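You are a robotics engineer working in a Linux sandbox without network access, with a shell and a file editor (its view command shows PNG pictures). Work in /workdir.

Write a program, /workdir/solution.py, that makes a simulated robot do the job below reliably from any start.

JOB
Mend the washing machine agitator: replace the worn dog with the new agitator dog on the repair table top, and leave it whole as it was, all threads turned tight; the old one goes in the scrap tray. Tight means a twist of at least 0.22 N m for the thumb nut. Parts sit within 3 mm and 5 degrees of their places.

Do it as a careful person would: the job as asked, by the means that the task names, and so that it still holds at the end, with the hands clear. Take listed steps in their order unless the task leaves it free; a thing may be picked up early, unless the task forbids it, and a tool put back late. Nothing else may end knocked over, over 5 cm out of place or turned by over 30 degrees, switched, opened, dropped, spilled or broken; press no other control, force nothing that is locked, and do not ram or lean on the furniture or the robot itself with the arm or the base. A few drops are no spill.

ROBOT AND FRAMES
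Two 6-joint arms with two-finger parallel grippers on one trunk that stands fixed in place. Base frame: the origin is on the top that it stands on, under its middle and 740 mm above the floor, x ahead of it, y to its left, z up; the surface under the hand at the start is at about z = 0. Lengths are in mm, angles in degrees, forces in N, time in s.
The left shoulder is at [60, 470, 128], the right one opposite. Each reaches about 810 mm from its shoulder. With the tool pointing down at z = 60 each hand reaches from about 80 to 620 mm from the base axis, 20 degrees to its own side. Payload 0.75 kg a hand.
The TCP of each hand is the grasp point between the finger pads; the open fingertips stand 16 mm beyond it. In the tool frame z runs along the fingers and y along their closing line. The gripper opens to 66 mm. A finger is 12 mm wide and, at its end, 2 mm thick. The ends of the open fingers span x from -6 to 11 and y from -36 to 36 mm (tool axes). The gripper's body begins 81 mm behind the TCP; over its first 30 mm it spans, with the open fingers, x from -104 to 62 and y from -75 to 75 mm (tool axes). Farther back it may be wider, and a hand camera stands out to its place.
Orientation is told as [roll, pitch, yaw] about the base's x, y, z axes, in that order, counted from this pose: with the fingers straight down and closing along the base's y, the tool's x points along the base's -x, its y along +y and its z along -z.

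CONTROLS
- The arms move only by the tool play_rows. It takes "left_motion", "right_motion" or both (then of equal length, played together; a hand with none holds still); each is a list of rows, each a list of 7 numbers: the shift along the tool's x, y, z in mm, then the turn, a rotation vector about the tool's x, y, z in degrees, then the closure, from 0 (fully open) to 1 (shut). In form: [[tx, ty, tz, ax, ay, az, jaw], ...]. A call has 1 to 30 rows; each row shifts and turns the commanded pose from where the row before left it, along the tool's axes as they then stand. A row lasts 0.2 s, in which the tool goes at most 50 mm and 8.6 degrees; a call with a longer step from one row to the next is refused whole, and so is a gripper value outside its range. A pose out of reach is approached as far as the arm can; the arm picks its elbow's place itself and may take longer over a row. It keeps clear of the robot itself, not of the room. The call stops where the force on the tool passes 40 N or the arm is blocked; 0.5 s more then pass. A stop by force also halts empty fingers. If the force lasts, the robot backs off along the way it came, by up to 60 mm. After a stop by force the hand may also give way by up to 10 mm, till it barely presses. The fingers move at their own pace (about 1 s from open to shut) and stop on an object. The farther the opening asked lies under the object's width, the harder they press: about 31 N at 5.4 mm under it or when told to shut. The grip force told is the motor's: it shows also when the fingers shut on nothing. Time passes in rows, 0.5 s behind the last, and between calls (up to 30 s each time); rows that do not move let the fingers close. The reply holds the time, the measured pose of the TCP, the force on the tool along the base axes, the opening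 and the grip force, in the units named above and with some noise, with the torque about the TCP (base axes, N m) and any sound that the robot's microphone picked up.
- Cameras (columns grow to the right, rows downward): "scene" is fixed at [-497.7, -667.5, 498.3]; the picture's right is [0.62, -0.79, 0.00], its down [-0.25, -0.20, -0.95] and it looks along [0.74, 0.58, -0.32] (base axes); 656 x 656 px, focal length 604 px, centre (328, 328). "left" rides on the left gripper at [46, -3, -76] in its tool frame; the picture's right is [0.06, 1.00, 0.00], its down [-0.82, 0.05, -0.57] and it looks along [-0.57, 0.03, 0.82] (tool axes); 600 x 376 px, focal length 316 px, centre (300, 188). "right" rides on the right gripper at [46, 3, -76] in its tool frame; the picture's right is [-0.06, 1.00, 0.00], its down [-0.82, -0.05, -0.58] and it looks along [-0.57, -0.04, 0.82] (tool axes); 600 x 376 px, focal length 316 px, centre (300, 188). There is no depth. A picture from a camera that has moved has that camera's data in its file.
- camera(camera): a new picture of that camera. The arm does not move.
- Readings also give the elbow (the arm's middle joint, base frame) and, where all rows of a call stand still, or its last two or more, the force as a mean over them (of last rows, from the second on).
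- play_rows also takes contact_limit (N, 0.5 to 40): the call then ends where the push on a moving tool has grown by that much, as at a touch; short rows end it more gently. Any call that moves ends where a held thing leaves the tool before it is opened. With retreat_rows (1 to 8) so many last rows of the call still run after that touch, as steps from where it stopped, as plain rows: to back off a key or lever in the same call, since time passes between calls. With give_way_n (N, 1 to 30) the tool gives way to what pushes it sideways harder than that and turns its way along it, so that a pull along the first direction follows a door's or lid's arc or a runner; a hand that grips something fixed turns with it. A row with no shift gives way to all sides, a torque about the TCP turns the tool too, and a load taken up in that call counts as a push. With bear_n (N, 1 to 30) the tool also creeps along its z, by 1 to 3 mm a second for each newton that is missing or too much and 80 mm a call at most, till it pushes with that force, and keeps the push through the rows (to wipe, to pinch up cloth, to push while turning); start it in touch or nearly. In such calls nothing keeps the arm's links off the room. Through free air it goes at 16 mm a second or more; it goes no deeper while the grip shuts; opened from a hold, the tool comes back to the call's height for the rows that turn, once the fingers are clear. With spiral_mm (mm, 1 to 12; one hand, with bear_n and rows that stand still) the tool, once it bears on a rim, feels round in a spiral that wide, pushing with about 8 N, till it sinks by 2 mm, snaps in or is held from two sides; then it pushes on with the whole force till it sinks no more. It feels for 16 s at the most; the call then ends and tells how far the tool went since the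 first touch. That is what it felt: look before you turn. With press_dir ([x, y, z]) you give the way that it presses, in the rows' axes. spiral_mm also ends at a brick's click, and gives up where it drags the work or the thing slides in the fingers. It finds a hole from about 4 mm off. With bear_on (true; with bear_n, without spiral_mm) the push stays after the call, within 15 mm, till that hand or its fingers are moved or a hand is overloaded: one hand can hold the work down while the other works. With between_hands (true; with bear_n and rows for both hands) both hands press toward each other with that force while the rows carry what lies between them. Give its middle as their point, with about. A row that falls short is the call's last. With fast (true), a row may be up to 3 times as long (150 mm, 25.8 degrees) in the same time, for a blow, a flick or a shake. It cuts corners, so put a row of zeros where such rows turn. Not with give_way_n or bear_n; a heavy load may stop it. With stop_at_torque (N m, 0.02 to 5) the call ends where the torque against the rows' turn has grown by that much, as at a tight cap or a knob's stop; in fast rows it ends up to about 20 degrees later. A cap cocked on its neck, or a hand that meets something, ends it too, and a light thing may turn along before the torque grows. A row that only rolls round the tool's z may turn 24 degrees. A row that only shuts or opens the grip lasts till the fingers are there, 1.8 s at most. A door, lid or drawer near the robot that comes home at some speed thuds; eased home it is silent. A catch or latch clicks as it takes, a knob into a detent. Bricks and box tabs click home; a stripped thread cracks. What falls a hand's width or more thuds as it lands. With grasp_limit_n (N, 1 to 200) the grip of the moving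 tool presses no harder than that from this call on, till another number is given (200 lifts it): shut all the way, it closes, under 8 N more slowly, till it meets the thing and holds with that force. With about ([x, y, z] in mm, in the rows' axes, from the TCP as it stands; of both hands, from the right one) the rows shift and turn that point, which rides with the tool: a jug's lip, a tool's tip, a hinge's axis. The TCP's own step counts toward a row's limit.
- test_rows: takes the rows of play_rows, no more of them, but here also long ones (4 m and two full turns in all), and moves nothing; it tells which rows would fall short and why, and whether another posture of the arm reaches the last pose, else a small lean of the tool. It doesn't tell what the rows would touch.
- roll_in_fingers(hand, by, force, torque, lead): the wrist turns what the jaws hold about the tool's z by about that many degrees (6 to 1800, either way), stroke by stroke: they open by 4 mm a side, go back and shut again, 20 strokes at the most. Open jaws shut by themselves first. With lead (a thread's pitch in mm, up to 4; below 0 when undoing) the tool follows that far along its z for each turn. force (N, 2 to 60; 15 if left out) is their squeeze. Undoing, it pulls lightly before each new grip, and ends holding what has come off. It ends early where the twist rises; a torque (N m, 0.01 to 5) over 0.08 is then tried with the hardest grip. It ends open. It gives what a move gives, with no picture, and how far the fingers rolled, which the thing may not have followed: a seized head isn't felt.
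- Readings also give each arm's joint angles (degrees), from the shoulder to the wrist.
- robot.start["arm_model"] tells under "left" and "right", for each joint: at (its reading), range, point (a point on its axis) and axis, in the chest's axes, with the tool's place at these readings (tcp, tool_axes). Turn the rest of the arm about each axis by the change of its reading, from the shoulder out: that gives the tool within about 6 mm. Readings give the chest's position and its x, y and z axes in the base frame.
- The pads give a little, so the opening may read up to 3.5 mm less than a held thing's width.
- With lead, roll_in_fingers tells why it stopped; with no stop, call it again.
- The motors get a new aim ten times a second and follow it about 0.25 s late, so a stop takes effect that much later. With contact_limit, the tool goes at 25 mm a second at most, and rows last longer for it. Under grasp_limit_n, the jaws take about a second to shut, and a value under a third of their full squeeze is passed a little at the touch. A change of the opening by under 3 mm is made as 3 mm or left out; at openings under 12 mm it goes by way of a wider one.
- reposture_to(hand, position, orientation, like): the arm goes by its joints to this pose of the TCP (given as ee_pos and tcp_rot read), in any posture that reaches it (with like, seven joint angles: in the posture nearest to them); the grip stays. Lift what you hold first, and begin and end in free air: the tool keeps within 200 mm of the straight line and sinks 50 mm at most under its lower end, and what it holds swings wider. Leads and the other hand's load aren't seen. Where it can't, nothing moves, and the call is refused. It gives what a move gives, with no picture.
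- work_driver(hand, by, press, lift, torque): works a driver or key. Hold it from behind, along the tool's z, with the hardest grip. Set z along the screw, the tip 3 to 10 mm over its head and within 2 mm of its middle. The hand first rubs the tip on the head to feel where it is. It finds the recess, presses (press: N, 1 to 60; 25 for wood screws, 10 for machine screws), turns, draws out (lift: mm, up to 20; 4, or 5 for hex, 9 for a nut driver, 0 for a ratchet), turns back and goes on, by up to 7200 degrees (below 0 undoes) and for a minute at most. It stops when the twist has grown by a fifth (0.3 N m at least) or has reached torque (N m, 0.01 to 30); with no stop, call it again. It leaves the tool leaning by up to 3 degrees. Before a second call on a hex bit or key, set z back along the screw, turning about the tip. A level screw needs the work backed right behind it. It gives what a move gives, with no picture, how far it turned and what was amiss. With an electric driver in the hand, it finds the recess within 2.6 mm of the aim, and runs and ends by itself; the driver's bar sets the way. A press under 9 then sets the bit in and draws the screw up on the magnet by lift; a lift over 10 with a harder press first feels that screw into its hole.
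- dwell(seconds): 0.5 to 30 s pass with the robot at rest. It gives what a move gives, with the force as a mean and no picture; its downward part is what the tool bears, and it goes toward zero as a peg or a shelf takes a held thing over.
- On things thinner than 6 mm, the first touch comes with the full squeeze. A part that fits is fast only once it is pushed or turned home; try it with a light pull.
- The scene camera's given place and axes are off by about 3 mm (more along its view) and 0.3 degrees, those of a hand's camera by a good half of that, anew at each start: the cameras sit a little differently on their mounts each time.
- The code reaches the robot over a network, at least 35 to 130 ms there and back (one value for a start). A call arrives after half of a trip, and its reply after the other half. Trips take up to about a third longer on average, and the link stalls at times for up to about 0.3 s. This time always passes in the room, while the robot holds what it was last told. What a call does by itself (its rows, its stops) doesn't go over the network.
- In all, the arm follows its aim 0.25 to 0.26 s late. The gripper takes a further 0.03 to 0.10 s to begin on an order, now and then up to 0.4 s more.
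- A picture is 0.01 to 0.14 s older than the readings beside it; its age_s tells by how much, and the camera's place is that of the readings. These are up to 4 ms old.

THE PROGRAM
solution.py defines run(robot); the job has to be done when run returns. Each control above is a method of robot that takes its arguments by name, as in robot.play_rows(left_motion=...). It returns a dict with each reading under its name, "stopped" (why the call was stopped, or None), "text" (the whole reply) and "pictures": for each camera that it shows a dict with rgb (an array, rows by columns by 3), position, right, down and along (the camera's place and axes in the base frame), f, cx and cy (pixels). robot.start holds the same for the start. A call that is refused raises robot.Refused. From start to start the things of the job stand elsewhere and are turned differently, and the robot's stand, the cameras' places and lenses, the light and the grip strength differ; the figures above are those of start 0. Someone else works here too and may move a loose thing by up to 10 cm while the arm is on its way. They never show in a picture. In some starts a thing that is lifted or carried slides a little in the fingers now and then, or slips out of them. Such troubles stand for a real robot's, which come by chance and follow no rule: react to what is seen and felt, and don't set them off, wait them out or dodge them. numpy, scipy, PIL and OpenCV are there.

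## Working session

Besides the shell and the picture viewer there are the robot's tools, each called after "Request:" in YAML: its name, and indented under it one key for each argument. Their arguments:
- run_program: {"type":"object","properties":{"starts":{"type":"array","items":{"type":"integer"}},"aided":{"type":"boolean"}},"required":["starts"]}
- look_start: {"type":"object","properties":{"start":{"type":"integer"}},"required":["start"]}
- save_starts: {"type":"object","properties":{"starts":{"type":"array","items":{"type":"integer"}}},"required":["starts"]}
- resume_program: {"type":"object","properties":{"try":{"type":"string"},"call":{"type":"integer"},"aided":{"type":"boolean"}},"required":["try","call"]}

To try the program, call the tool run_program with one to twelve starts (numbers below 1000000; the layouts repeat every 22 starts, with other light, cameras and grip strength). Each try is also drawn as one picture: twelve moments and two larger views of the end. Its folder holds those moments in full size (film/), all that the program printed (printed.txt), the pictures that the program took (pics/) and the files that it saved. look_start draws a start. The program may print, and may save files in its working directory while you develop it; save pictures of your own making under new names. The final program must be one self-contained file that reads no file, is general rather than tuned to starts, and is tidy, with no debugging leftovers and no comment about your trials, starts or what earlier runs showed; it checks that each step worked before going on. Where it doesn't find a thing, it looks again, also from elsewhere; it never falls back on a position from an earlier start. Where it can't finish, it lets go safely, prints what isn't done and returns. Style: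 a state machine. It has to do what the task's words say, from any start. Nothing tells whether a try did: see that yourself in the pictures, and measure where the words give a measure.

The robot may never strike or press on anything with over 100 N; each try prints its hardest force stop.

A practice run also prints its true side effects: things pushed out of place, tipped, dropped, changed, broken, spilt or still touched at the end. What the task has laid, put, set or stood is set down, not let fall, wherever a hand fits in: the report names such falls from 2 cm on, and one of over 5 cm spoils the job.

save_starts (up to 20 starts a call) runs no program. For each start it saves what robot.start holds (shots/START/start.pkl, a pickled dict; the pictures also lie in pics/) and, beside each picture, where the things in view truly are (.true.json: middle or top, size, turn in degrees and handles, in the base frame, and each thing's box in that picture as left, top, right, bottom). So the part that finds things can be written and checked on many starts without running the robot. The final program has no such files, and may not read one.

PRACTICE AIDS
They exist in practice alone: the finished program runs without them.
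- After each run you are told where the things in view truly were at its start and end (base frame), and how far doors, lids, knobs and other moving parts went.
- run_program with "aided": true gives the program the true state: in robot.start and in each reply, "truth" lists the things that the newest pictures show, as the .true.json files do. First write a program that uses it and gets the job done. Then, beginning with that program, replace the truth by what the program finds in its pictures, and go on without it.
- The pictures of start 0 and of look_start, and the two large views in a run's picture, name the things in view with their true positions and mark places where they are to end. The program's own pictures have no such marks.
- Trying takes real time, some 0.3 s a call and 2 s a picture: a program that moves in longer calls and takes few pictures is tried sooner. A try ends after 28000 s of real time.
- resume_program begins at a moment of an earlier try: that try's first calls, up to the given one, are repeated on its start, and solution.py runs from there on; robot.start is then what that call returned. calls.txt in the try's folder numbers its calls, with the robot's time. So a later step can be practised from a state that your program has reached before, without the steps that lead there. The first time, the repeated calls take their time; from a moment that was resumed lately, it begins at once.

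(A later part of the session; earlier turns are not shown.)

```bash
cd /workdir; cat src/d_vision.py src/e_arm.py
```

```text
# ---------------------------------------------------------------- finding shapes in pictures

class Fit(collections.namedtuple('Fit', 'pose edges colour information', defaults=(None, 0., -1., None))):
    """With the share of the edges that were found, the colours' agreement, and the information on the pose."""

    @property
    def good(self):
        return self.edges > 0.4 and self.edges + self.colour > 0.6


def ramp(value, zero, one):
    return np.clip((value - zero) / (one - zero), 0, 1)


# How well a pixel suits each tone, from its warmth, redness and lightness beyond those of the table top.
TONES = {
    WOOD: lambda warm, red, light: ramp(warm, -0.26, -0.02) * ramp(warm, 0.45, 0.3) * ramp(red, 0.22, 0.14),
    PALE: lambda warm, red, light: ramp(warm, -0.02, -0.26) * ramp(warm, -0.65, -0.45) * ramp(light, -1.1, -0.7),
    SLATE: lambda warm, red, light: ramp(warm, -0.25, -0.4) * ramp(warm, -1.2, -0.9) * ramp(light, 0.1, -0.15),
    BLUE: lambda warm, red, light: ramp(warm, -0.45, -0.7),
    RED: lambda warm, red, light: ramp(red, 0.4, 0.6),
    YELLOW: lambda warm, red, light: ramp(warm - 2.5 * red, 0.25, 0.5) * ramp(warm, 0.1, 0.3),
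    BROWN: lambda warm, red, light: ramp(red, -0.1, 0.16) * ramp(red, 0.6, 0.45) * ramp(light, -0.1, -0.35),
    STEEL: lambda warm, red, light: ramp(warm, -0.02, -0.26) * ramp(warm, -0.7, -0.5) + ramp(red, 0.15, 0.3)}


class View:
    """A picture from a hand's camera. Its pose follows the arm's calibration."""

    def __init__(self, arm, picture):
        self.arm, self.rgb = arm, picture['rgb']
        self.focal, self.centre = picture['f'], np.array([picture['cx'], picture['cy']]) - 0.5
        self.joints = posture(inv(arm.shoulder) @ camera_pose(picture) @ inv(arm.mount))
        self.place()
        covered = np.pad(np.zeros(np.subtract(self.rgb.shape[:2], 2), np.uint8), 1, constant_values=1)
        for side in (1, -1):
            corners = self.pixels((FINGER + [0, arm.gap / 2, 0]) * [1, side, 1], self.tool)
            cv2.fillConvexPoly(covered, cv2.convexHull(corners.astype(np.int32)), 1)
        self.clear = 1 - cv2.dilate(covered, np.ones((7, 7))).astype(np.float32)

    def place(self):
        self.tool = self.arm.tool(self.joints)
        self.pose = self.tool @ self.arm.eye

    def pixels(self, points, pose=np.eye(4)):
        seen = carry(inv(self.pose) @ pose, points)
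        return seen[..., :2] / np.maximum(seen[..., 2:], 1) * self.focal + self.centre

    @staticmethod
    def sample(image, pixels, method=cv2.INTER_LINEAR):
        pixels = np.clip(pixels, -9, 2000).astype(np.float32)
        return cv2.remap(image, pixels[..., 0], pixels[..., 1], method)

    def eye(self, pose):
        return (inv(pose) @ self.pose)[:3, 3]

    def grain(self, shape, pose):
        """The length of a pixel at the shape."""
        return norm(self.eye(pose) - shape.skin[:, :3].mean(0)) / self.focal

    @functools.lru_cache(2)
    def hues(self):
        red, green, blue = np.moveaxis(np.log(cv2.GaussianBlur(self.rgb.astype(np.float32), (0, 0), 1) + 6), -1, 0)
        return np.stack([red - blue, red - green, green], -1)

    @functools.lru_cache(8)
    def tone(self, tone):
        """From -1 to 1, how well each pixel suits the tone; 0 where it is covered, or dark and dull."""
        warm, red, light = np.moveaxis(self.hues() - self.arm.wood, -1, 0)
        known = self.clear * np.maximum(ramp(light, -1.45, -1.05), ramp(abs(warm + 0.3), 0.35, 0.55))
        return (2 * np.minimum(TONES[tone](warm, red, light), 1) - 1) * known

    @functools.lru_cache(4)
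    def slopes(self, blur):
        """The products of the picture's slopes across and down."""
        if blur:
            return cv2.GaussianBlur(self.slopes(0), (0, 0), blur)
        level = cv2.GaussianBlur(np.sqrt(self.rgb.astype(np.float32) + 4) * 16, (0, 0), 0.7)
        level = 0.55 * level + 0.45 * level.mean(2, keepdims=True)
        across, down = (cv2.Scharr(level, -1, *order) / 32 for order in ((1, 0), (0, 1)))
        return np.stack([(across * across).mean(2), (across * down).mean(2), (down * down).mean(2)], -1)

    def contrast(self, pixels, normals, blur=0):
        """How steeply the picture changes along the normals, from 0 to 1."""
        method = cv2.INTER_LINEAR if blur else cv2.INTER_CUBIC
        xx, xy, yy = np.moveaxis(self.sample(self.slopes(blur), pixels, method), -1, 0)
        x, y = normals[..., 0], normals[..., 1]
        slope = np.sqrt(np.maximum(xx * x * x + 2 * xy * x * y + yy * y * y, 0))
        return slope / (slope + 4 * (1 + blur) ** 0.5)

    def open_to(self, points, pose, blockers):
        """Which of the points no other shape hides."""
        seen = np.ones(len(points), bool)
        for shape, place in blockers:
            seen &= ~shape.hides(carry(inv(place) @ pose, points), self.eye(place), -0.5)
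        return seen

    def edges(self, shape, pose, blockers=(), covered_too=False):
        """The points of the edges in view, and the edges' normals in the picture."""
        eye = self.eye(pose)
        edges = shape.outline(eye)
        pixels = self.pixels(edges[:, :3], pose)
        along = self.pixels(edges[:, :3] + edges[:, 3:], pose) - pixels
        seen = self.open_to(edges[:, :3], pose, blockers) & ~shape.hides(edges[:, :3], eye)
        seen &= covered_too | (self.sample(self.clear, pixels[None])[0] > 0.9)
        normals = along[:, ::-1] * [1, -1] / (norm(along, axis=1, keepdims=True) + 1e-9)
        return edges[seen, :3], normals[seen]

    def colour(self, shape, poses, like=None, blockers=()):
        """For each pose, from -1 to 1, how well the skin's colours agree; what cannot be seen counts 0.
        Only that skin counts which faces the camera at the pose like."""
        skin, total = shape.skin, np.zeros(len(poses))
        if like is not None:
            skin = skin[~shape.hides(skin[:, :3], self.eye(like)) & self.open_to(skin[:, :3], like, blockers)]
        tones, counts = np.unique(skin[:, 3], return_counts=True)
        for tone, share in zip(tones, counts ** 0.5 / sum(counts ** 0.5)):
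            points = spread(skin[skin[:, 3] == tone, :3], 1 + int(120 * share))
            for first in range(0, len(poses), 4000):
                part = slice(first, first + 4000)
                total[part] += share * self.sample(self.tone(tone), self.pixels(points, poses[part])).mean(1)
        return total

    def scores(self, shape, poses, like, blur, blockers=()):
        """For each pose, how well edges and colours agree with the picture."""
        points, normals = (spread(rows, 240) for rows in self.edges(shape, like, blockers, covered_too=True))
        score = 0.15 * self.colour(shape, poses, like, blockers)
        for first in range(0, len(poses) if len(points) else 0, 4000):
            part = slice(first, first + 4000)
            pixels = self.pixels(points, poses[part])
            clear = self.sample(self.clear, pixels)
            score[part] += ((self.contrast(pixels, normals, blur) - 0.2) * clear).sum(1) / np.sqrt(
                len(points) * np.maximum(clear.sum(1), 1))
        return score

    def search(self, shape, pose, steps, blur, blockers=(), yaws=(0,)):
        """The best of the poses that the turns about its own axis and the steps lead to."""
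        starts = pose @ turn(2, yaws)
        scores = np.array([self.scores(shape, nudge(start, steps), start, blur, blockers) for start in starts])
        start, step = np.unravel_index(scores.argmax(), scores.shape)
        return nudge(starts[start], steps[step])

    def measure(self, pixels, normals, window):
        """How far along each normal the nearest clear edge lies, and its merit (0 where there is none)."""
        walk = span(window + 1, 0.5)
        profile = self.contrast(pixels[:, None] + normals[:, None] * walk[:, None], normals[:, None])
        before, here, after, walk = profile[:, :-2], profile[:, 1:-1], profile[:, 2:], walk[1:-1]
        merit = here * ((here >= before) & (here > after) & (here > 0.22)) * np.exp(-(walk / window) ** 2 / 2)
        peak = np.arange(len(pixels)), merit.argmax(1)
        bend = np.minimum(before - 2 * here + after, -1e-6)[peak]
        return walk[peak[1]] + np.clip((before - after)[peak] / bend / 4, -0.5, 0.5), merit[peak]

    def refine(self, shape, pose, expected, slack, blockers=(), windows=(3, 2.5, 2, 1.5, 1.5), axes=np.eye(4)):
        """Draws the edges onto the picture's. slack is how far, along and about the axes, the pose may lie from the
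        expected one."""
        prior = np.kron(np.eye(2), axes[:3, :3]) / slack
        prior = prior @ prior.T
        for window in windows:
            points, normals = self.edges(shape, pose, blockers)
            if len(points) < 25:
                return Fit()
            pixels = self.pixels(points, pose)
            miss, merit = self.measure(pixels, normals, window)
            rates = ((self.pixels(points, nudge(pose, np.eye(6) * 0.01)) - pixels) * normals).sum(2).T / 0.01
            step = np.zeros(6)
            for _ in range(4):
                trust = merit / (1 + ((miss - rates @ step) / (window / 3)) ** 2) * 400 / max(len(points), 100)
                information = rates.T @ (rates * trust[:, None])
                step = np.linalg.solve(information + prior, rates.T @ (trust * miss) - prior @ offset(pose, expected))
            pose = nudge(pose, step)
        found = np.mean((merit > 0) & (abs(miss - rates @ step) < 0.9))
        return Fit(pose, found, self.colour(shape, pose[None], pose, blockers)[0], information)

    def find(self, shape, pose, reach, twirl, blockers):
        """Fits an upright shape that stands within reach of the pose, turned by twirl at most."""
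        grain, height = self.grain(shape, pose), pose[2, 3]
        step = max(reach / 6, 2 * grain)
        pose = self.search(shape, pose, shifts(reach, step), step / grain / 2, blockers, span(twirl, 7.5))
        while step > 1.5 * grain:
            step, twirl = step / 2, min(twirl, 4)
            pose = self.search(shape, pose, shifts(3 * step, step, 2, 2), step / grain / 2, blockers, span(twirl, 2))
        expected = shift(z=height - pose[2, 3]) @ pose
        return self.refine(shape, pose, expected, (10, 10, 1, 0.2, 0.2, 0.1 + twirl), blockers)

    def shows(self, points, blockers):
        """Which of the points lie in the picture, with nothing in front of them."""
        return self.open_to(points, shift(), blockers) & (self.sample(self.clear, self.pixels(points)[None])[0] > 0.9)
# ---------------------------------------------------------------- one arm

SAG = np.array([0, -0.145, -0.12, -0.85, -0.1, 0])  # degrees for each N m that the motors give way
FLEX = np.array([0, 0, 0, -0.3, -0.28, -3.0])  # degrees for each N m that the links bend beyond the readings
FRICTION, FRICTION_BY_LOAD = np.array([0.3, 0.02, 0.4, 0.12, 0.07, 0.29]), np.array([0, 0.088, 0, 0, 0, 0])
LOWEST, HIGHEST = np.array([-60, -60, 22, -100, 15, -172]), np.array([75, 68, 165, 100, 123, 172])
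FINGER = np.array([(6.5, 0, 17), (-5, 0, 17), (6.5, 2.5, 17), (-17, 0, -55), (25, 25, -56), (-17, 60, -55),
                   (22, 60, -58)])
FINGER_BALLS = np.array([(0, 0, 10, 6), (0, 3, -8, 12), (0, 7, -30, 20), (0, 12, -55, 27)])
HAND_BALLS = np.array([(0, -55, -85, 27), (0, 0, -85, 27), (0, 55, -85, 27), (42, 0, -90, 22), (-80, 0, -115, 32),
                       (-45, 0, -120, 28), (0, 0, -140, 40), (0, 0, -200, 50)])
WIDEST = 66.
LIGHT_PULL = 10.  # N, as read: more than the joints' friction, too little to lift the agitator


def camera_pose(picture):
    pose = shift(*picture['position'])
    axes = np.transpose([picture[axis] for axis in ('right', 'down', 'along')])
    pose[:3, :3] = Rotation.from_matrix(axes).as_matrix()
    return pose


class Arm:
    """Moves the true tool, as far as the calibration knows it, in spite of soft joints and friction."""

    def __init__(self, robot, side):
        self.robot, self.side, self.sign = robot, side, 1 if side == 'left' else -1
        self.shoulder = shift(60, 470 * self.sign, 128)
        self.errors = np.zeros(12)  # of the six joints' zeros, and of the camera's seat
        self.load = self.hold = None  # the thing in the fingers, and its pose in the tool's frame
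        self.closure = 0.
        self.wood = None  # the hues of the table top in this hand's camera
        self.heard = []  # the sounds that this arm's moves have made
        self.note(robot.start)
        self.resume()
        self.mount = inv(self.shoulder @ links(self.joints)[2]) @ camera_pose(robot.start['pictures'][side])

    def note(self, reply):
        roll, pitch, yaw = reply[self.side + '_tcp_rot']
        reading = upright(*reply[self.side + '_ee_pos'], yaw) @ turn(1, pitch) @ turn(0, roll) @ DOWN
        self.joints = posture(inv(self.shoulder) @ reading)
        self.gap, self.lift = reply[self.side + '_finger_gap'], reply[self.side + '_force'][2]
        self.torque = reply[self.side + '_torque'][2]
        self.heard += re.findall(r'heard: (\w+)', reply['text'])

    def resume(self):
        """Takes the command up again from where the arm stands."""
        self.command = links(self.joints + SAG * weight(self.joints))[2]
        self.trim, self.bias = np.zeros(6), np.zeros(6)

    def tool(self, joints):
        return self.shoulder @ links(joints + self.errors[:6] + FLEX * weight(joints))[2]

    @property
    def pose(self):
        return self.tool(self.joints)

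    @property
    def eye(self):
        return twist(self.errors[6:]) @ self.mount

    def solve(self, pose):
        joints = posture(inv(self.shoulder) @ pose) - self.errors[:6]
        return joints - FLEX * weight(joints)

    def leeway(self, joints):
        """How far the joints are from their nearest limit; below 0 where the arm cannot go."""
        inward = joints * [-self.sign, 1, 1, 1, 1, 1]
        return np.nan_to_num(np.minimum(inward - LOWEST, HIGHEST - inward).min(-1), nan=-99)

    def send(self, commands, **options):
        """Plays the commanded poses; tells whether a stop that was asked for ended them."""
        rows = [[*step.round(4).tolist(), self.closure]
                for step in untwist(inv(np.array([self.command, *commands[:-1]])) @ commands)]
        self.command, stop = commands[-1], None
        for first in range(0, len(rows), 30):
            reply = self.robot.play_rows(**{self.side + '_motion': rows[first:first + 30]}, **options)
            self.note(reply)
            stop = reply['stopped'] or ('out of reach' if 'out of reach' in reply['text'] else None)
            if stop:
                self.resume()
                break
        if self.load and self.gap < self.load.width - 6:
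            raise Lost(self.load, 'has left the fingers')
        if stop and not options:
            raise Blocked(f'the {self.side} arm was stopped: {stop}')
        return bool(stop)

    def follow(self, path, touching=False):
        """Runs through the postures, leading each joint by its friction. In free air it learns from the miss."""
        last, way, ways = self.joints, np.zeros(6), []
        for joints in path:
            moved = abs(joints - last) > 0.03
            way, last = np.where(moved, np.sign(joints - last), way), np.where(moved, joints, last)
            ways.append(way)
        torques, sweep = weight(path), abs(path[-1] - self.joints)
        self.trim = self.bias + (self.trim - self.bias) * np.exp(-sweep / 1.5)
        rest = path + SAG * torques + self.trim
        commands = rest + np.array(ways) * (FRICTION + FRICTION_BY_LOAD * abs(torques))
        if touching:
            self.send(links(commands)[2])
            return
        self.send(links(np.vstack([commands, commands[-1], commands[-1], rest[-1]]))[2])
        self.trim = self.trim - np.clip(self.joints - path[-1], -2, 2) * np.where(way != 0, 0.8, 0.5)
        self.bias = self.bias + (self.trim - self.bias) * 0.3 * (sweep > 1)

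    def line(self, start, goal, step=25.):
        move, spin = goal[:3, 3] - start[:3, 3], untwist(inv(start) @ goal) * [0, 0, 0, 1, 1, 1]
        count = int(max(norm(move) / step, norm(spin) / 6)) + 1
        share = np.arange(1, count + 1)[:, None] / count
        return self.solve(shift(*(move * share).T) @ start @ twist(spin * share))

    def arc(self, start, goal):
        """The postures of a move by the joints."""
        ends = self.solve(np.array([start, goal]))
        if np.isnan(ends).any():
            return ends
        fine = np.linspace(*ends, 30)
        tools = self.tool(fine)
        steps = untwist(inv(tools[:-1]) @ tools[1:])
        count = int(29 * max(norm(steps[:, :3], axis=1).max() / 35, norm(steps[:, 3:], axis=1).max() / 7)) + 1
        return np.linspace(*ends, count + 1)[1:]

    def go(self, goal, step=25., touching=False):
        path = self.line(self.pose, goal, step)
        if self.leeway(path).min() < min(-1., self.leeway(self.joints) - 0.5):
            raise Blocked(f'the {self.side} arm cannot reach far enough')
        self.follow(path, touching)

    def rise(self, height, step=25.):
        self.go(shift(z=height) @ self.pose, step)

    def settle(self, goal, within=0.8, tries=5):
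        """Creeps onto the goal, with as few joints as will do."""
        scale = np.array([within, within, 1, 0.6, 0.6, 0.7])
        for _ in range(tries):
            miss = offset(self.pose, goal) / scale
            if max(norm(miss[:2]), *abs(miss)) < 1:
                return
            rates = np.array([offset(tool, goal) / scale - miss for tool in self.tool(self.joints + np.eye(6) / 10)]).T
            for used in ([3, 4], [3, 4, 5], [1, 3, 4], [2, 3, 4], [0, 3, 4, 5], [1, 2, 3, 4], range(6)):
                change = np.zeros(6)
                change[used] = -np.linalg.lstsq(rates[:, used], miss, rcond=None)[0]
                if abs(miss + rates @ change).max() < 0.8:
                    break
            self.follow((self.joints + change / 10)[None])

    def lower(self, goal, step):
        """Goes straight down to the goal, step by step till something bears; tells how far above it that was."""
        drop, lifts = self.pose[2, 3] - goal[2, 3], []
        for height in np.linspace(drop, 0, int(abs(drop) / step) + 2)[1:]:
            self.follow(self.solve(shift(z=height) @ goal)[None], touching=True)
            before, drop = drop, self.pose[2, 3] - goal[2, 3]
            lifts.append(self.lift)
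            if self.lift > lifts[0] + 13 or (drop - height > 2.8 and before - drop < 0.3 * step):
                break
        return drop

    def pull(self, force):
        """Pulls up step by step, with that force at most; tells whether the hand came along with nothing heavy
        hanging on it, and else goes back."""
        start = self.pose
        for height in range(3, 22, 3):
            self.follow(self.solve(shift(z=height) @ start)[None], touching=True)
            if self.lift < -force:
                break
            if self.lift > -LIGHT_PULL and self.pose[2, 3] > start[2, 3] + 5:
                return True
        self.go(start, 2, touching=True)
        return False

    def relax(self):
        self.follow(self.joints[None], touching=True)

    def spin(self, angle, advance=0., step=20., **options):
        """Turns the tool about its own axis, clockwise from above, and moves it on like a screw."""
        share = np.linspace(0, 1, int(abs(angle) / step) + 2)[1:]
        return self.send(self.command @ shift(z=advance * share) @ turn(2, angle * share), **options)

    def grip(self, gap):
        self.closure = float(np.clip(1 - gap / WIDEST, 0, 1))
        if gap:
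            self.load = None
        self.send(self.command[None])

    def balls(self, joints, gap, load=None):
        """The middles and radii of balls that cover the forearm, the hand and its load."""
        elbow, _, tool = (self.shoulder @ link for link in links(joints + self.errors[:6]))
        fingers = [(FINGER_BALLS + [0, gap / 2, 0, 0]) * [1, side, 1, 1] for side in (1, -1)]
        hand = np.vstack([*fingers, HAND_BALLS])
        if load:
            hand = np.vstack([hand, np.c_[carry(self.hold, load.hull), np.zeros(len(load.hull))]])
        middles = np.concatenate([carry(tool, hand[:, :3]), carry(elbow, lattice([0], [0], [0, 80, 160, 240]))], -2)
        return middles, np.r_[hand[:, 3], np.full(4, 42)]

    def look(self):
        return View(self, self.robot.camera(camera=self.side)['pictures'][self.side])
```

```bash
cd /workdir; cat src/f_calibration.py src/g_room.py
```

```text
# ---------------------------------------------------------------- calibration

Sighting = collections.namedtuple('Sighting', 'arm joints seen stand weight')
LIKELY_ERRORS = np.array([1, 1, 1, 3, 1.5, 2.5, 1.5, 1.5, 3, 0.2, 0.2, 0.2])


class Calibration:
    """Learns the errors of joints and cameras from pictures of the agitator, which stands upright on the table."""

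    def __init__(self, arms):
        self.arms = arms
        self.stands, self.sightings = [], []

    def add(self, view, shape):
        """Takes in a picture of the shape at its latest stand; tells whether it showed the shape well."""
        view.place()
        stand, slack = self.stands[-1], (80, 80, 40, 5, 5, 1)
        if len(view.edges(shape, stand)[0]) < 250:
            return False
        far = stand
        for across, up, tilts, blur in ((span(80, 10), span(25, 25), span(6, 6), 5),
                                        (span(14, 7), span(24, 12), span(6, 3), 3),
                                        (span(6, 3), span(10, 5), span(3, 1.5), 1.5)):
            steps = lattice(across, across, up, tilts, tilts, [0])
            steps[:, :3] += np.cross([0, 0, 150], np.radians(steps[:, 3:]))
            far = view.search(shape, far, steps, blur)
        near = view.search(shape, stand, shifts(6, 1.5, 6, 2), 1)
        fit = max((view.refine(shape, guess, stand, slack, windows=(5, 4, 3, 3, 2, 1.5, 1.5))
                   for guess in (far, near)), key=lambda fit: fit.edges)
        if fit.edges < 0.58 or not fit.good:
            return False
        blur = 0.3 + 0.4 * view.grain(shape, stand)
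        doubt = inv(fit.information[:5, :5] + np.eye(5) / 900) * 4 + np.diag([blur, blur, blur, 0.15, 0.15]) ** 2
        self.sightings.append(Sighting(view.arm, view.joints, inv(view.pose) @ fit.pose, len(self.stands) - 1,
                                       np.linalg.cholesky(inv(doubt)).T))
        self.solve()
        return True

    def misses(self, unknowns):
        stands, misses = unknowns[24:].reshape(-1, 2), []
        for arm, errors in zip(self.arms, unknowns[:24].reshape(2, 12)):
            arm.errors = errors
            misses.append(errors / LIKELY_ERRORS)
            own = [sighting[1:] for sighting in self.sightings if sighting.arm is arm]
            if own:
                joints, seen, stand, weights = map(np.array, zip(*own))
                poses = arm.tool(joints) @ arm.eye @ seen
                miss = np.c_[poses[:, :2, 3] - stands[stand], poses[:, 2, 3], np.degrees(poses[:, 1::-1, 2]) * [-1, 1]]
                misses.append((weights @ miss[..., None]).ravel())
        return np.concatenate(misses)

    def solve(self):
        unknowns = np.concatenate([arm.errors for arm in self.arms] + [stand[:2, 3] for stand in self.stands])
        for loss in ('soft_l1', 'cauchy'):
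            unknowns = least_squares(self.misses, unknowns, loss=loss, f_scale=2.5, max_nfev=25).x
        self.misses(unknowns)
        self.stands = [upright(*place) for place in unknowns[24:].reshape(-1, 2)]
# ---------------------------------------------------------------- the things on the table

CLEAR_OF_STUD = 222.  # the height of a part's bottom when it is lifted off the agitator
HOVER = 35.  # how far above its aim a hand pauses to look
LEANS = (0, -15, 15, -30, 30, -42, 42, -52, 52)
TABLE = lattice(np.arange(-60, 600, 20), span(700, 20), [0])


class Thing:
    """Its shape is what a camera sees, its bulk what an arm keeps away from. It has a pose while it is known to
    stand on the table. It is sought at each of the yaws, or as it was turned, then fitted by each of its sides,
    give or take twirl."""

    sides = (0,)

    def __init__(self, name, shape, bulk, radius, yaws=None, twirl=0.):
        self.name, self.shape, self.bulk, self.radius, self.yaws, self.twirl = name, shape, bulk, radius, yaws, twirl
        self.pose = None


class Part(Thing):
    """The fingers open to opening, take it at the height grip and then read width. On the agitator its bottom lies
    at the height seat, and it meets nothing above the height gate."""

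    def __init__(self, name, shape, radius, height, grip, width, opening, seat, gate):
        super().__init__(name, shape, Shape(rings=[(0, radius, 0, height)]), radius)
        self.grip, self.width, self.opening, self.seat, self.gate = grip, width, opening, shift(z=seat), gate
        self.hull = np.vstack([[0, 0, 0], circle(radius, 0, 30)[::2, :3], circle(radius, 0.7 * height, 30)[::2, :3]])
        self.grasps = np.arange(0, 360, 30)
        self.seated_holds = self.holds(self.grasps)

    def holds(self, yaws, leans=(0,)):
        """Its poses in the frame of a tool that grips it at these yaws and leans."""
        yaw, lean = lattice(yaws, leans).T
        return inv(shift(z=self.grip - 9) @ turn(2, yaw) @ turn(1, lean) @ DOWN @ shift(z=-9))


class Dog(Part):
    """In its pocket it is held upright with the camera outside, or leaning out with the camera inside."""

    def __init__(self, name, shape, sides):
        super().__init__(name, shape, radius=12, height=22, grip=25, width=17.3, opening=32, seat=112, gate=121)
        self.sides, self.grasps = sides, np.arange(0, 360, 90)
        self.seat, self.twirl = POCKETS[0], 45
        self.seated_holds = np.vstack([self.holds([180]), self.holds([0], [30])])


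class Agitator:
    """The base, turned as its carrier is, with the parts that are on it."""

    name, radius, yaws, sides = 'agitator', 110, None, (0,)

    def __init__(self, *parts):
        self.parts, self.pose = list(parts), None

    def has(self, name):
        return any(part.name == name for part in self.parts)

    def without(self, *left_out):
        """What shows of it; the sleeve hides carrier and dogs, and the cup the nut."""
        hidden = ['new dog', 'worn dog'] * self.has('sleeve') + ['nut'] * self.has('cup')
        shown = [part.shape.at(part.seat) for part in self.parts if part not in left_out and part.name not in hidden]
        return sum(shown, BASE + (STUD if self.has('sleeve') else CARRIER))

    @property
    def shape(self):
        return self.without()

    @property
    def bulk(self):
        return Shape(rings=[(0, 110, 0, 22), (0, 88, 0, 42), (0, 62, 0, 156), (0, 44, 0, 210 + 24 * self.has('cup'))])

    @property
    def twirl(self):
        return 0 if self.has('sleeve') else 8


Move = collections.namedtuple('Move', 'effort arm hold goal')


class Room:
    """What is known of the things on the table, and where that lets the arms go."""

    def __init__(self):
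        self.cup = Part('cup', CUP, radius=42, height=73, grip=71, width=28, opening=54, seat=161, gate=185)
        self.nut = Part('nut', NUT, radius=17, height=18, grip=20, width=32.5, opening=48, seat=176, gate=213)
        self.retainer = Part('retainer', RETAINER, radius=45, height=20, grip=24, width=38.4, opening=54, seat=156,
                             gate=213)
        self.sleeve = Part('sleeve', SLEEVE, radius=62, height=96, grip=99, width=46.2, opening=66, seat=60, gate=140)
        self.worn_dog, self.new_dog = Dog('worn dog', WORN_DOG, (0, 90)), Dog('new dog', NEW_DOG, (0, 90, 180, 270))
        self.agitator = Agitator(self.worn_dog, self.sleeve, self.retainer, self.nut, self.cup)
        self.tray = Thing('scrap tray', TRAY, block((-65, 65), (-50, 50), 0, 22), 65, range(0, 180, 30), 23)
        self.leaflet = Thing('leaflet', LEAFLET, LEAFLET, 210, range(-120, -59, 10), 8)
        self.clutter = TABLE[:1]  # the points of the table that were not seen to be bare

    def note_clutter(self, views):
        bare = np.max([view.sample(view.tone(WOOD), view.pixels(TABLE)[None])[0] for view in views], 0) > 0.1
        self.clutter = TABLE[~bare & (apart(shift(*TABLE.T), self.agitator.pose) > 150)]

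    def standing(self, *ignored):
        things = (self.agitator, self.tray, self.leaflet, self.cup, self.nut, self.retainer, self.sleeve,
                  self.worn_dog, self.new_dog)
        return [thing for thing in things if thing.pose is not None and thing not in ignored]

    def place_of(self, part):
        return self.agitator.pose @ part.seat if part in self.agitator.parts else part.pose

    def blockers(self, view, *ignored):
        """The shapes that may hide something from the view, with their poses."""
        load = [(view.arm.load.shape, view.tool @ view.arm.hold)] if view.arm.load else []
        return FIXTURES + load + [(thing.shape, thing.pose) for thing in self.standing(*ignored)]

    def distance(self, points, *ignored):
        bulks = FIXTURES + [(thing.bulk, thing.pose) for thing in self.standing(*ignored)]
        return np.min([bulk.distance(carry(inv(pose), points)) for bulk, pose in bulks], 0)

    def clearance(self, arm, joints, gap, *ignored, load=None, low=0.):
        """How near each posture comes to anything. For the fingers' ends the table counts as lower by low."""
        middles, radii = arm.balls(joints, gap, load)
        table = middles[..., 2] + np.where(radii < 15, low, 5)
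        return (np.minimum(self.distance(middles, *ignored), table) - radii).min(-1)

    def effort(self, arm, tools, gap, *ignored):
        """How awkward each pose of the tool is; infinite where the arm cannot take it."""
        joints = arm.solve(tools)
        leeway = arm.leeway(joints)
        room = np.zeros(leeway.shape)
        room[leeway > 0] = self.clearance(arm, joints[leeway > 0], gap, *ignored, low=40)
        effort = (3 * ramp(leeway, 14, 0) ** 2 + 10 * ramp(room, 45, 5) ** 2 + abs(joints[..., 5]) / 600
                  + (180 - tilt_of(tools)) / 20)
        return np.where(room > 5, effort, np.inf)

    @staticmethod
    def hover(pose, hold):
        """Where the tool waits above a pose of a part: on the agitator, clear of the stud."""
        height = pose[..., 2, 3]
        return shift(z=np.maximum(HOVER, (CLEAR_OF_STUD - height) * (height > 45))) @ pose @ inv(hold)

    def handling(self, arm, part, poses, holds, *ignored):
        """For each pose of the part and each hold, the effort of taking it up or setting it down there."""
        poses = poses[:, None]
        return np.maximum(*(self.effort(arm, tools, part.opening, part, *ignored)
                            for tools in (poses @ inv(holds), self.hover(poses, holds))))

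    def spots(self, part, step=25):
        """Bare places on the table for the part, and how cramped each is."""
        places = lattice(np.arange(40, 520, step), span(610, step), [0])
        room = np.minimum(self.distance(places, part), cKDTree(self.clutter).query(places)[0]) - part.radius
        poses = shift(*places[room > 16].T)[:, None] @ turn(2, np.arange(0, 360, 60))
        return poses.reshape(-1, 4, 4), np.repeat(4 * ramp(room[room > 16], 70, 16) ** 2, 6)

    def plan(self, arms, part, goals, costs=0., within=None):
        """The next move that brings the part to one of the goals within the tray or the agitator, or on the table;
        where no hand can do it in one, a move to a spot on the way. A hand that holds the part goes on with it."""
        on_stud, moves, ways = part in self.agitator.parts and part is not self.cup, [], []
        for arm in arms:
            if arm.load is part:
                holds, take = arm.hold[None], np.zeros(1)
            elif any(other.load is part for other in arms):
                continue
            else:
                holds = part.seated_holds if on_stud else part.holds(part.grasps, LEANS)
                take = self.handling(arm, part, self.place_of(part)[None], holds, self.support(part))[0]
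            holds, take = holds[take < np.inf], take[take < np.inf]
            if len(holds):
                ways.append((arm, holds, take))
                effort = take + self.finish(arm, part, goals, holds, within) + np.reshape(costs, (-1, 1))
                moves.append(cheapest(effort, arm, holds, goals))
        if within and all(move.effort > 9 for move in moves):
            spots, onward = self.spots(part, 45)
            every = part.holds(part.grasps, span(30, 30))
            onward = onward + apart(spots, goals[0]) / 200
            onward = onward + np.min([(self.handling(arm, part, spots, every)
                                       + self.finish(arm, part, goals, every, within).min(0)).min(1)
                                      for arm in arms], 0)
            spots, onward = spots[onward < np.inf], onward[onward < np.inf]
            for arm, holds, take in ways:
                effort = take + self.handling(arm, part, spots, holds) + onward[:, None] + 5
                moves.append(cheapest(effort, arm, holds, spots))
        return best_of(moves, f'no hand can bring the {part.name} to its place')

    def support(self, part):
        """What the part stands in."""
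        if part in self.agitator.parts:
            return self.agitator
        return self.tray if apart(part.pose, self.tray.pose) < 50 else None

    def finish(self, arm, part, goals, holds, within):
        """The effort of each goal with each hold; on the agitator only holds like the part's seated ones will do."""
        effort = self.handling(arm, part, goals, holds, within)
        if within is self.agitator:
            axes = np.einsum('hij,sij->hs', holds[:, :3, :3], part.seated_holds[:, :3, :3])
            effort[:, axes.max(1) < 1 + 2 * np.cos(np.radians(14))] = np.inf
        return effort

    def seating(self, arm, part):
        """The easiest way for the arm to hold the part on its seat."""
        goals = (self.agitator.pose @ part.seat)[None]
        effort = self.handling(arm, part, goals, part.seated_holds, self.agitator)
        return best_of([cheapest(effort, arm, part.seated_holds, goals)], f'no hand can reach the {part.name}')

    def hauling(self, arms, part, goal):
        """The best way to slide the agitator by the part straight to the goal."""
        start, moves = self.agitator.pose, []
        poses = nudge(start, np.linspace(0, 1, 7)[:, None] * offset(goal, start) * [1, 1, 0, 0, 0, 0])
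        room = self.distance(poses[:, :3, 3], self.agitator) - self.agitator.radius
        holds = part.holds(np.arange(0, 360, 15), span(40, 10))
        for arm in arms:
            effort = self.handling(arm, part, poses @ part.seat, holds, self.agitator).max(0, keepdims=True)
            cramped = 6 * ramp(room[1:].min(), 60, 10) ** 2 if room.min() > min(12, room[0] - 1) else np.inf
            moves.append(cheapest(effort + cramped, arm, holds, poses[-1:]))
        return best_of(moves, 'no hand can slide the agitator')

    def workplace(self, arms):
        """The arm that is to work on the agitator, where that should stand for it, and where its parts will wait."""
        home, options = self.agitator.pose, []
        for arm in arms:
            poses = nudge(home, shifts(280, 10))
            poses = poses[self.distance(poses[:, :3, 3], self.agitator) > self.agitator.radius + 16]
            effort = self.handling(arm, self.sleeve, poses @ self.sleeve.seat, self.sleeve.holds(span(120, 120)),
                                   self.agitator).min(1) + apart(poses, home) / 70 + (apart(poses, home) > 0)
            poses, effort = poses[effort < np.inf], effort[effort < np.inf]
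            # All round the stud the hand must have room, and but for the wrist's roll reach the pockets.
            pockets = turn(2, np.arange(0, 360, 30)) @ POCKETS[0] @ inv(self.worn_dog.seated_holds[0])
            joints = arm.solve(poses[:, None] @ pockets)
            leeway = arm.leeway(joints * [1, 1, 1, 1, 1, 0]).min(1)
            room = self.clearance(arm, joints, self.nut.opening, self.agitator).min(1)
            effort += 4 * ramp(leeway, 8, 0) ** 2 + 6 * ramp(room, 45, 10) ** 2
            options += [(effort[i], arm, poses[i]) for i in np.flatnonzero((leeway > 1) & (room > 10))]
        tried, plans = [], []
        for effort, arm, pose in sorted(options, key=lambda option: option[0]):
            if len(plans) < 4 and len(tried) < 20 and all(apart(pose, other) > 35 for other in tried):
                tried.append(pose)
                with contextlib.suppress(Blocked):
                    effort += sum(self.hauling(arms, part, pose).effort for part in (self.nut, self.cup)) / 2
                    carrying, berths = self.rehearse(arms, arm, pose)
                    plans.append((effort + carrying / 3, arm, pose, berths))
        if not plans:
            raise Failure('there is no place where a hand can work on the agitator')
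        return min(plans, key=lambda plan: plan[0])[1:]

    def rehearse(self, arms, worker, pose):
        """The effort of all the carrying if the agitator stood at the pose, and the parts' berths. The biggest part
        chooses first; the middle of the table stays free for passing things from hand to hand. The cup comes off
        before the agitator is slid, so it must wait out of the way."""
        room, effort, berths = copy.deepcopy(self), 0., {}
        track = np.linspace(self.agitator.pose, pose, 8)
        for part in (room.sleeve, room.retainer, room.nut, room.cup):
            room.agitator.pose = track[0 if part is room.cup else -1]
            spots, costs = room.spots(part)
            costs += (3 * ramp(abs(spots[:, 1, 3]), 240, 80) + 4 * ramp(apart(spots, room.new_dog.pose), 170, 70)
                      + apart(spots, pose) / 300)
            if part is room.cup:
                costs += np.minimum(room.handling(worker, part, spots, part.seated_holds[::3]).min(1), 10)
                costs[apart(spots[:, None], track).min(1) < room.agitator.radius + part.radius + 25] = np.inf
            move = room.plan(arms if part is room.cup else [worker], part, spots[costs < np.inf], costs[costs < np.inf])
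            room.agitator.parts.remove(part)
            part.pose, berths[part.name], effort = move.goal, move.goal, effort + move.effort
        room.agitator.pose = pose
        effort += room.plan(arms, room.worn_dog, *room.scrap(), room.tray).effort
        return effort + room.plan(arms, room.new_dog, pose @ POCKETS, 0, room.agitator).effort, berths

    def seek(self, thing, shape, views):
        """All places for the thing, and how well the colours there agree with the shape's in the views."""
        step = np.clip(thing.radius / 4, 8, 20)
        places = lattice(np.arange(-60, 600, step), span(700, step), [0])
        places = places[self.distance(places, thing) > 0]
        yaws = thing.yaws or [0 if thing.pose is None else yaw_of(thing.pose)]
        middles, scores = places + [0, 0, shape.skin[:, 2].mean()], np.zeros((len(places), len(yaws)))
        poses = shift(*places.T)[:, None] @ turn(2, yaws)
        for view in views:
            eye = view.pose[:3, 3]
            behind = eye + (middles - eye) * eye[2] / (eye[2] - middles[:, 2:])
            seen = view.open_to(behind, shift(), self.blockers(view, thing))
            seen &= norm(view.pixels(middles) - view.centre, axis=1) < 450
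            scores[seen] += view.colour(shape, poses[seen].reshape(-1, 4, 4)).clip(0).reshape(-1, len(yaws))
        return poses.reshape(-1, 4, 4), scores.ravel()

    def scrap(self):
        places = lattice([-20, 0, 20], [0], [4], np.arange(0, 360, 30))
        return self.tray.pose @ upright(*places.T), abs(places[:, 0]) / 20

    def vantage(self, arm, thing, point, distances, tried, lowest=110., aim=17.):
        """The effort and pose of the tool for a good look at the point, unlike those from the postures tried."""
        yaw, lean, distance = lattice(np.arange(0, 360, 20), span(45, 15), distances).T
        sight = arm.eye[:3, 3] + distance[:, None] * turn(1, -aim)[:3, 2]
        tools = shift(*point) @ turn(2, yaw) @ turn(1, lean) @ DOWN @ shift(*-sight.T)
        joints, eyes = arm.solve(tools), (tools @ arm.eye)[:, None, :3, 3]
        effort = self.effort(arm, tools, WIDEST) + distance / 100 + 5 * ramp(abs(joints[:, 3]), 35, 60)
        effort += 10 * (self.distance(point + (eyes - point) * np.linspace(0.1, 1, 16)[:, None], thing).min(1) < 5)
        for other in tried:
            effort += 8 * ramp(norm((joints - other) * [1, 1, 1, 1.5, 1.5, 0.5], axis=1), 80, 0)
        effort = np.where((tools[:, 2, 3] > lowest) & (effort < np.inf), effort, np.inf)
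        return effort.min(), tools[effort.argmin()]

    def route(self, arm, goal):
        """The legs of a way to the goal: straight there if that is clear, else up or in, across, and down."""
        def detours(pose):
            out = pose[:2, 3] - arm.shoulder[:2, 3]
            straight = shift(*pose[:3, 3]) @ turn(2, yaw_of(pose)) @ DOWN
            for height, radius in lattice([0, 160, 270, 340, 400], [900, 420, 320, 220]):
                step = [*out * (min(radius / norm(out), 1) - 1), max(height - pose[2, 3], 0)]
                if any(step):
                    yield shift(*step) @ (pose if radius > 500 else straight)

        def safety(legs):
            path = np.vstack([arm.joints, *legs])
            if arm.leeway(path).min() < min(0, *arm.leeway(path[[0, -1]]) - 0.5):
                return -np.inf
            path = np.linspace(path[:-1], path[1:], 2).reshape(-1, 6)
            path = np.vstack([path, (path[:len(path) // 2] + path[len(path) // 2:]) / 2])
            places = arm.tool(path)[:, :3, 3]
            ends = np.minimum(*(norm(places - pose[:3, 3], axis=1) for pose in (start, goal)))
            room = self.clearance(arm, path, arm.gap, load=arm.load)
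            return min((room + np.maximum(28 - 0.15 * ends, 0)).min(), 30)

        start = arm.pose
        if safety([arm.arc(start, goal)]) >= 30:
            return [arm.arc(start, goal)]
        ups = [(start, [])] + [(via, [arm.line(start, via)]) for via in detours(start)]
        downs = [(goal, [])] + [(via, [arm.line(via, goal)]) for via in detours(goal)]
        ups, downs = ([(via, legs) for via, legs in ends if not legs or arm.leeway(legs[0]).min() > -1]
                      for ends in (ups, downs))
        ways = sorted((up + [arm.arc(top, far)] + down for top, up in ups for far, down in downs),
                      key=lambda legs: sum(map(len, legs)) + 2 * len(legs))
        best = (12, None)
        for legs in ways:
            best = max(best, (safety(legs), legs), key=lambda way: way[0])
            if best[0] >= 30:
                break
        if not best[1]:
            raise Blocked(f'there is no clear way for the {arm.side} arm')
        return best[1]


def cheapest(efforts, arm, holds, goals):
    """The move of least effort, from a table of goals by holds."""
    if not efforts.size:
        return Move(np.inf, arm, None, None)
    goal, hold = np.unravel_index(efforts.argmin(), efforts.shape)
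    return Move(efforts[goal, hold], arm, holds[hold], goals[goal])


def best_of(moves, trouble):
    if all(move.effort == np.inf for move in moves):
        raise Blocked(trouble)
    return min(moves, key=lambda move: move.effort)
```

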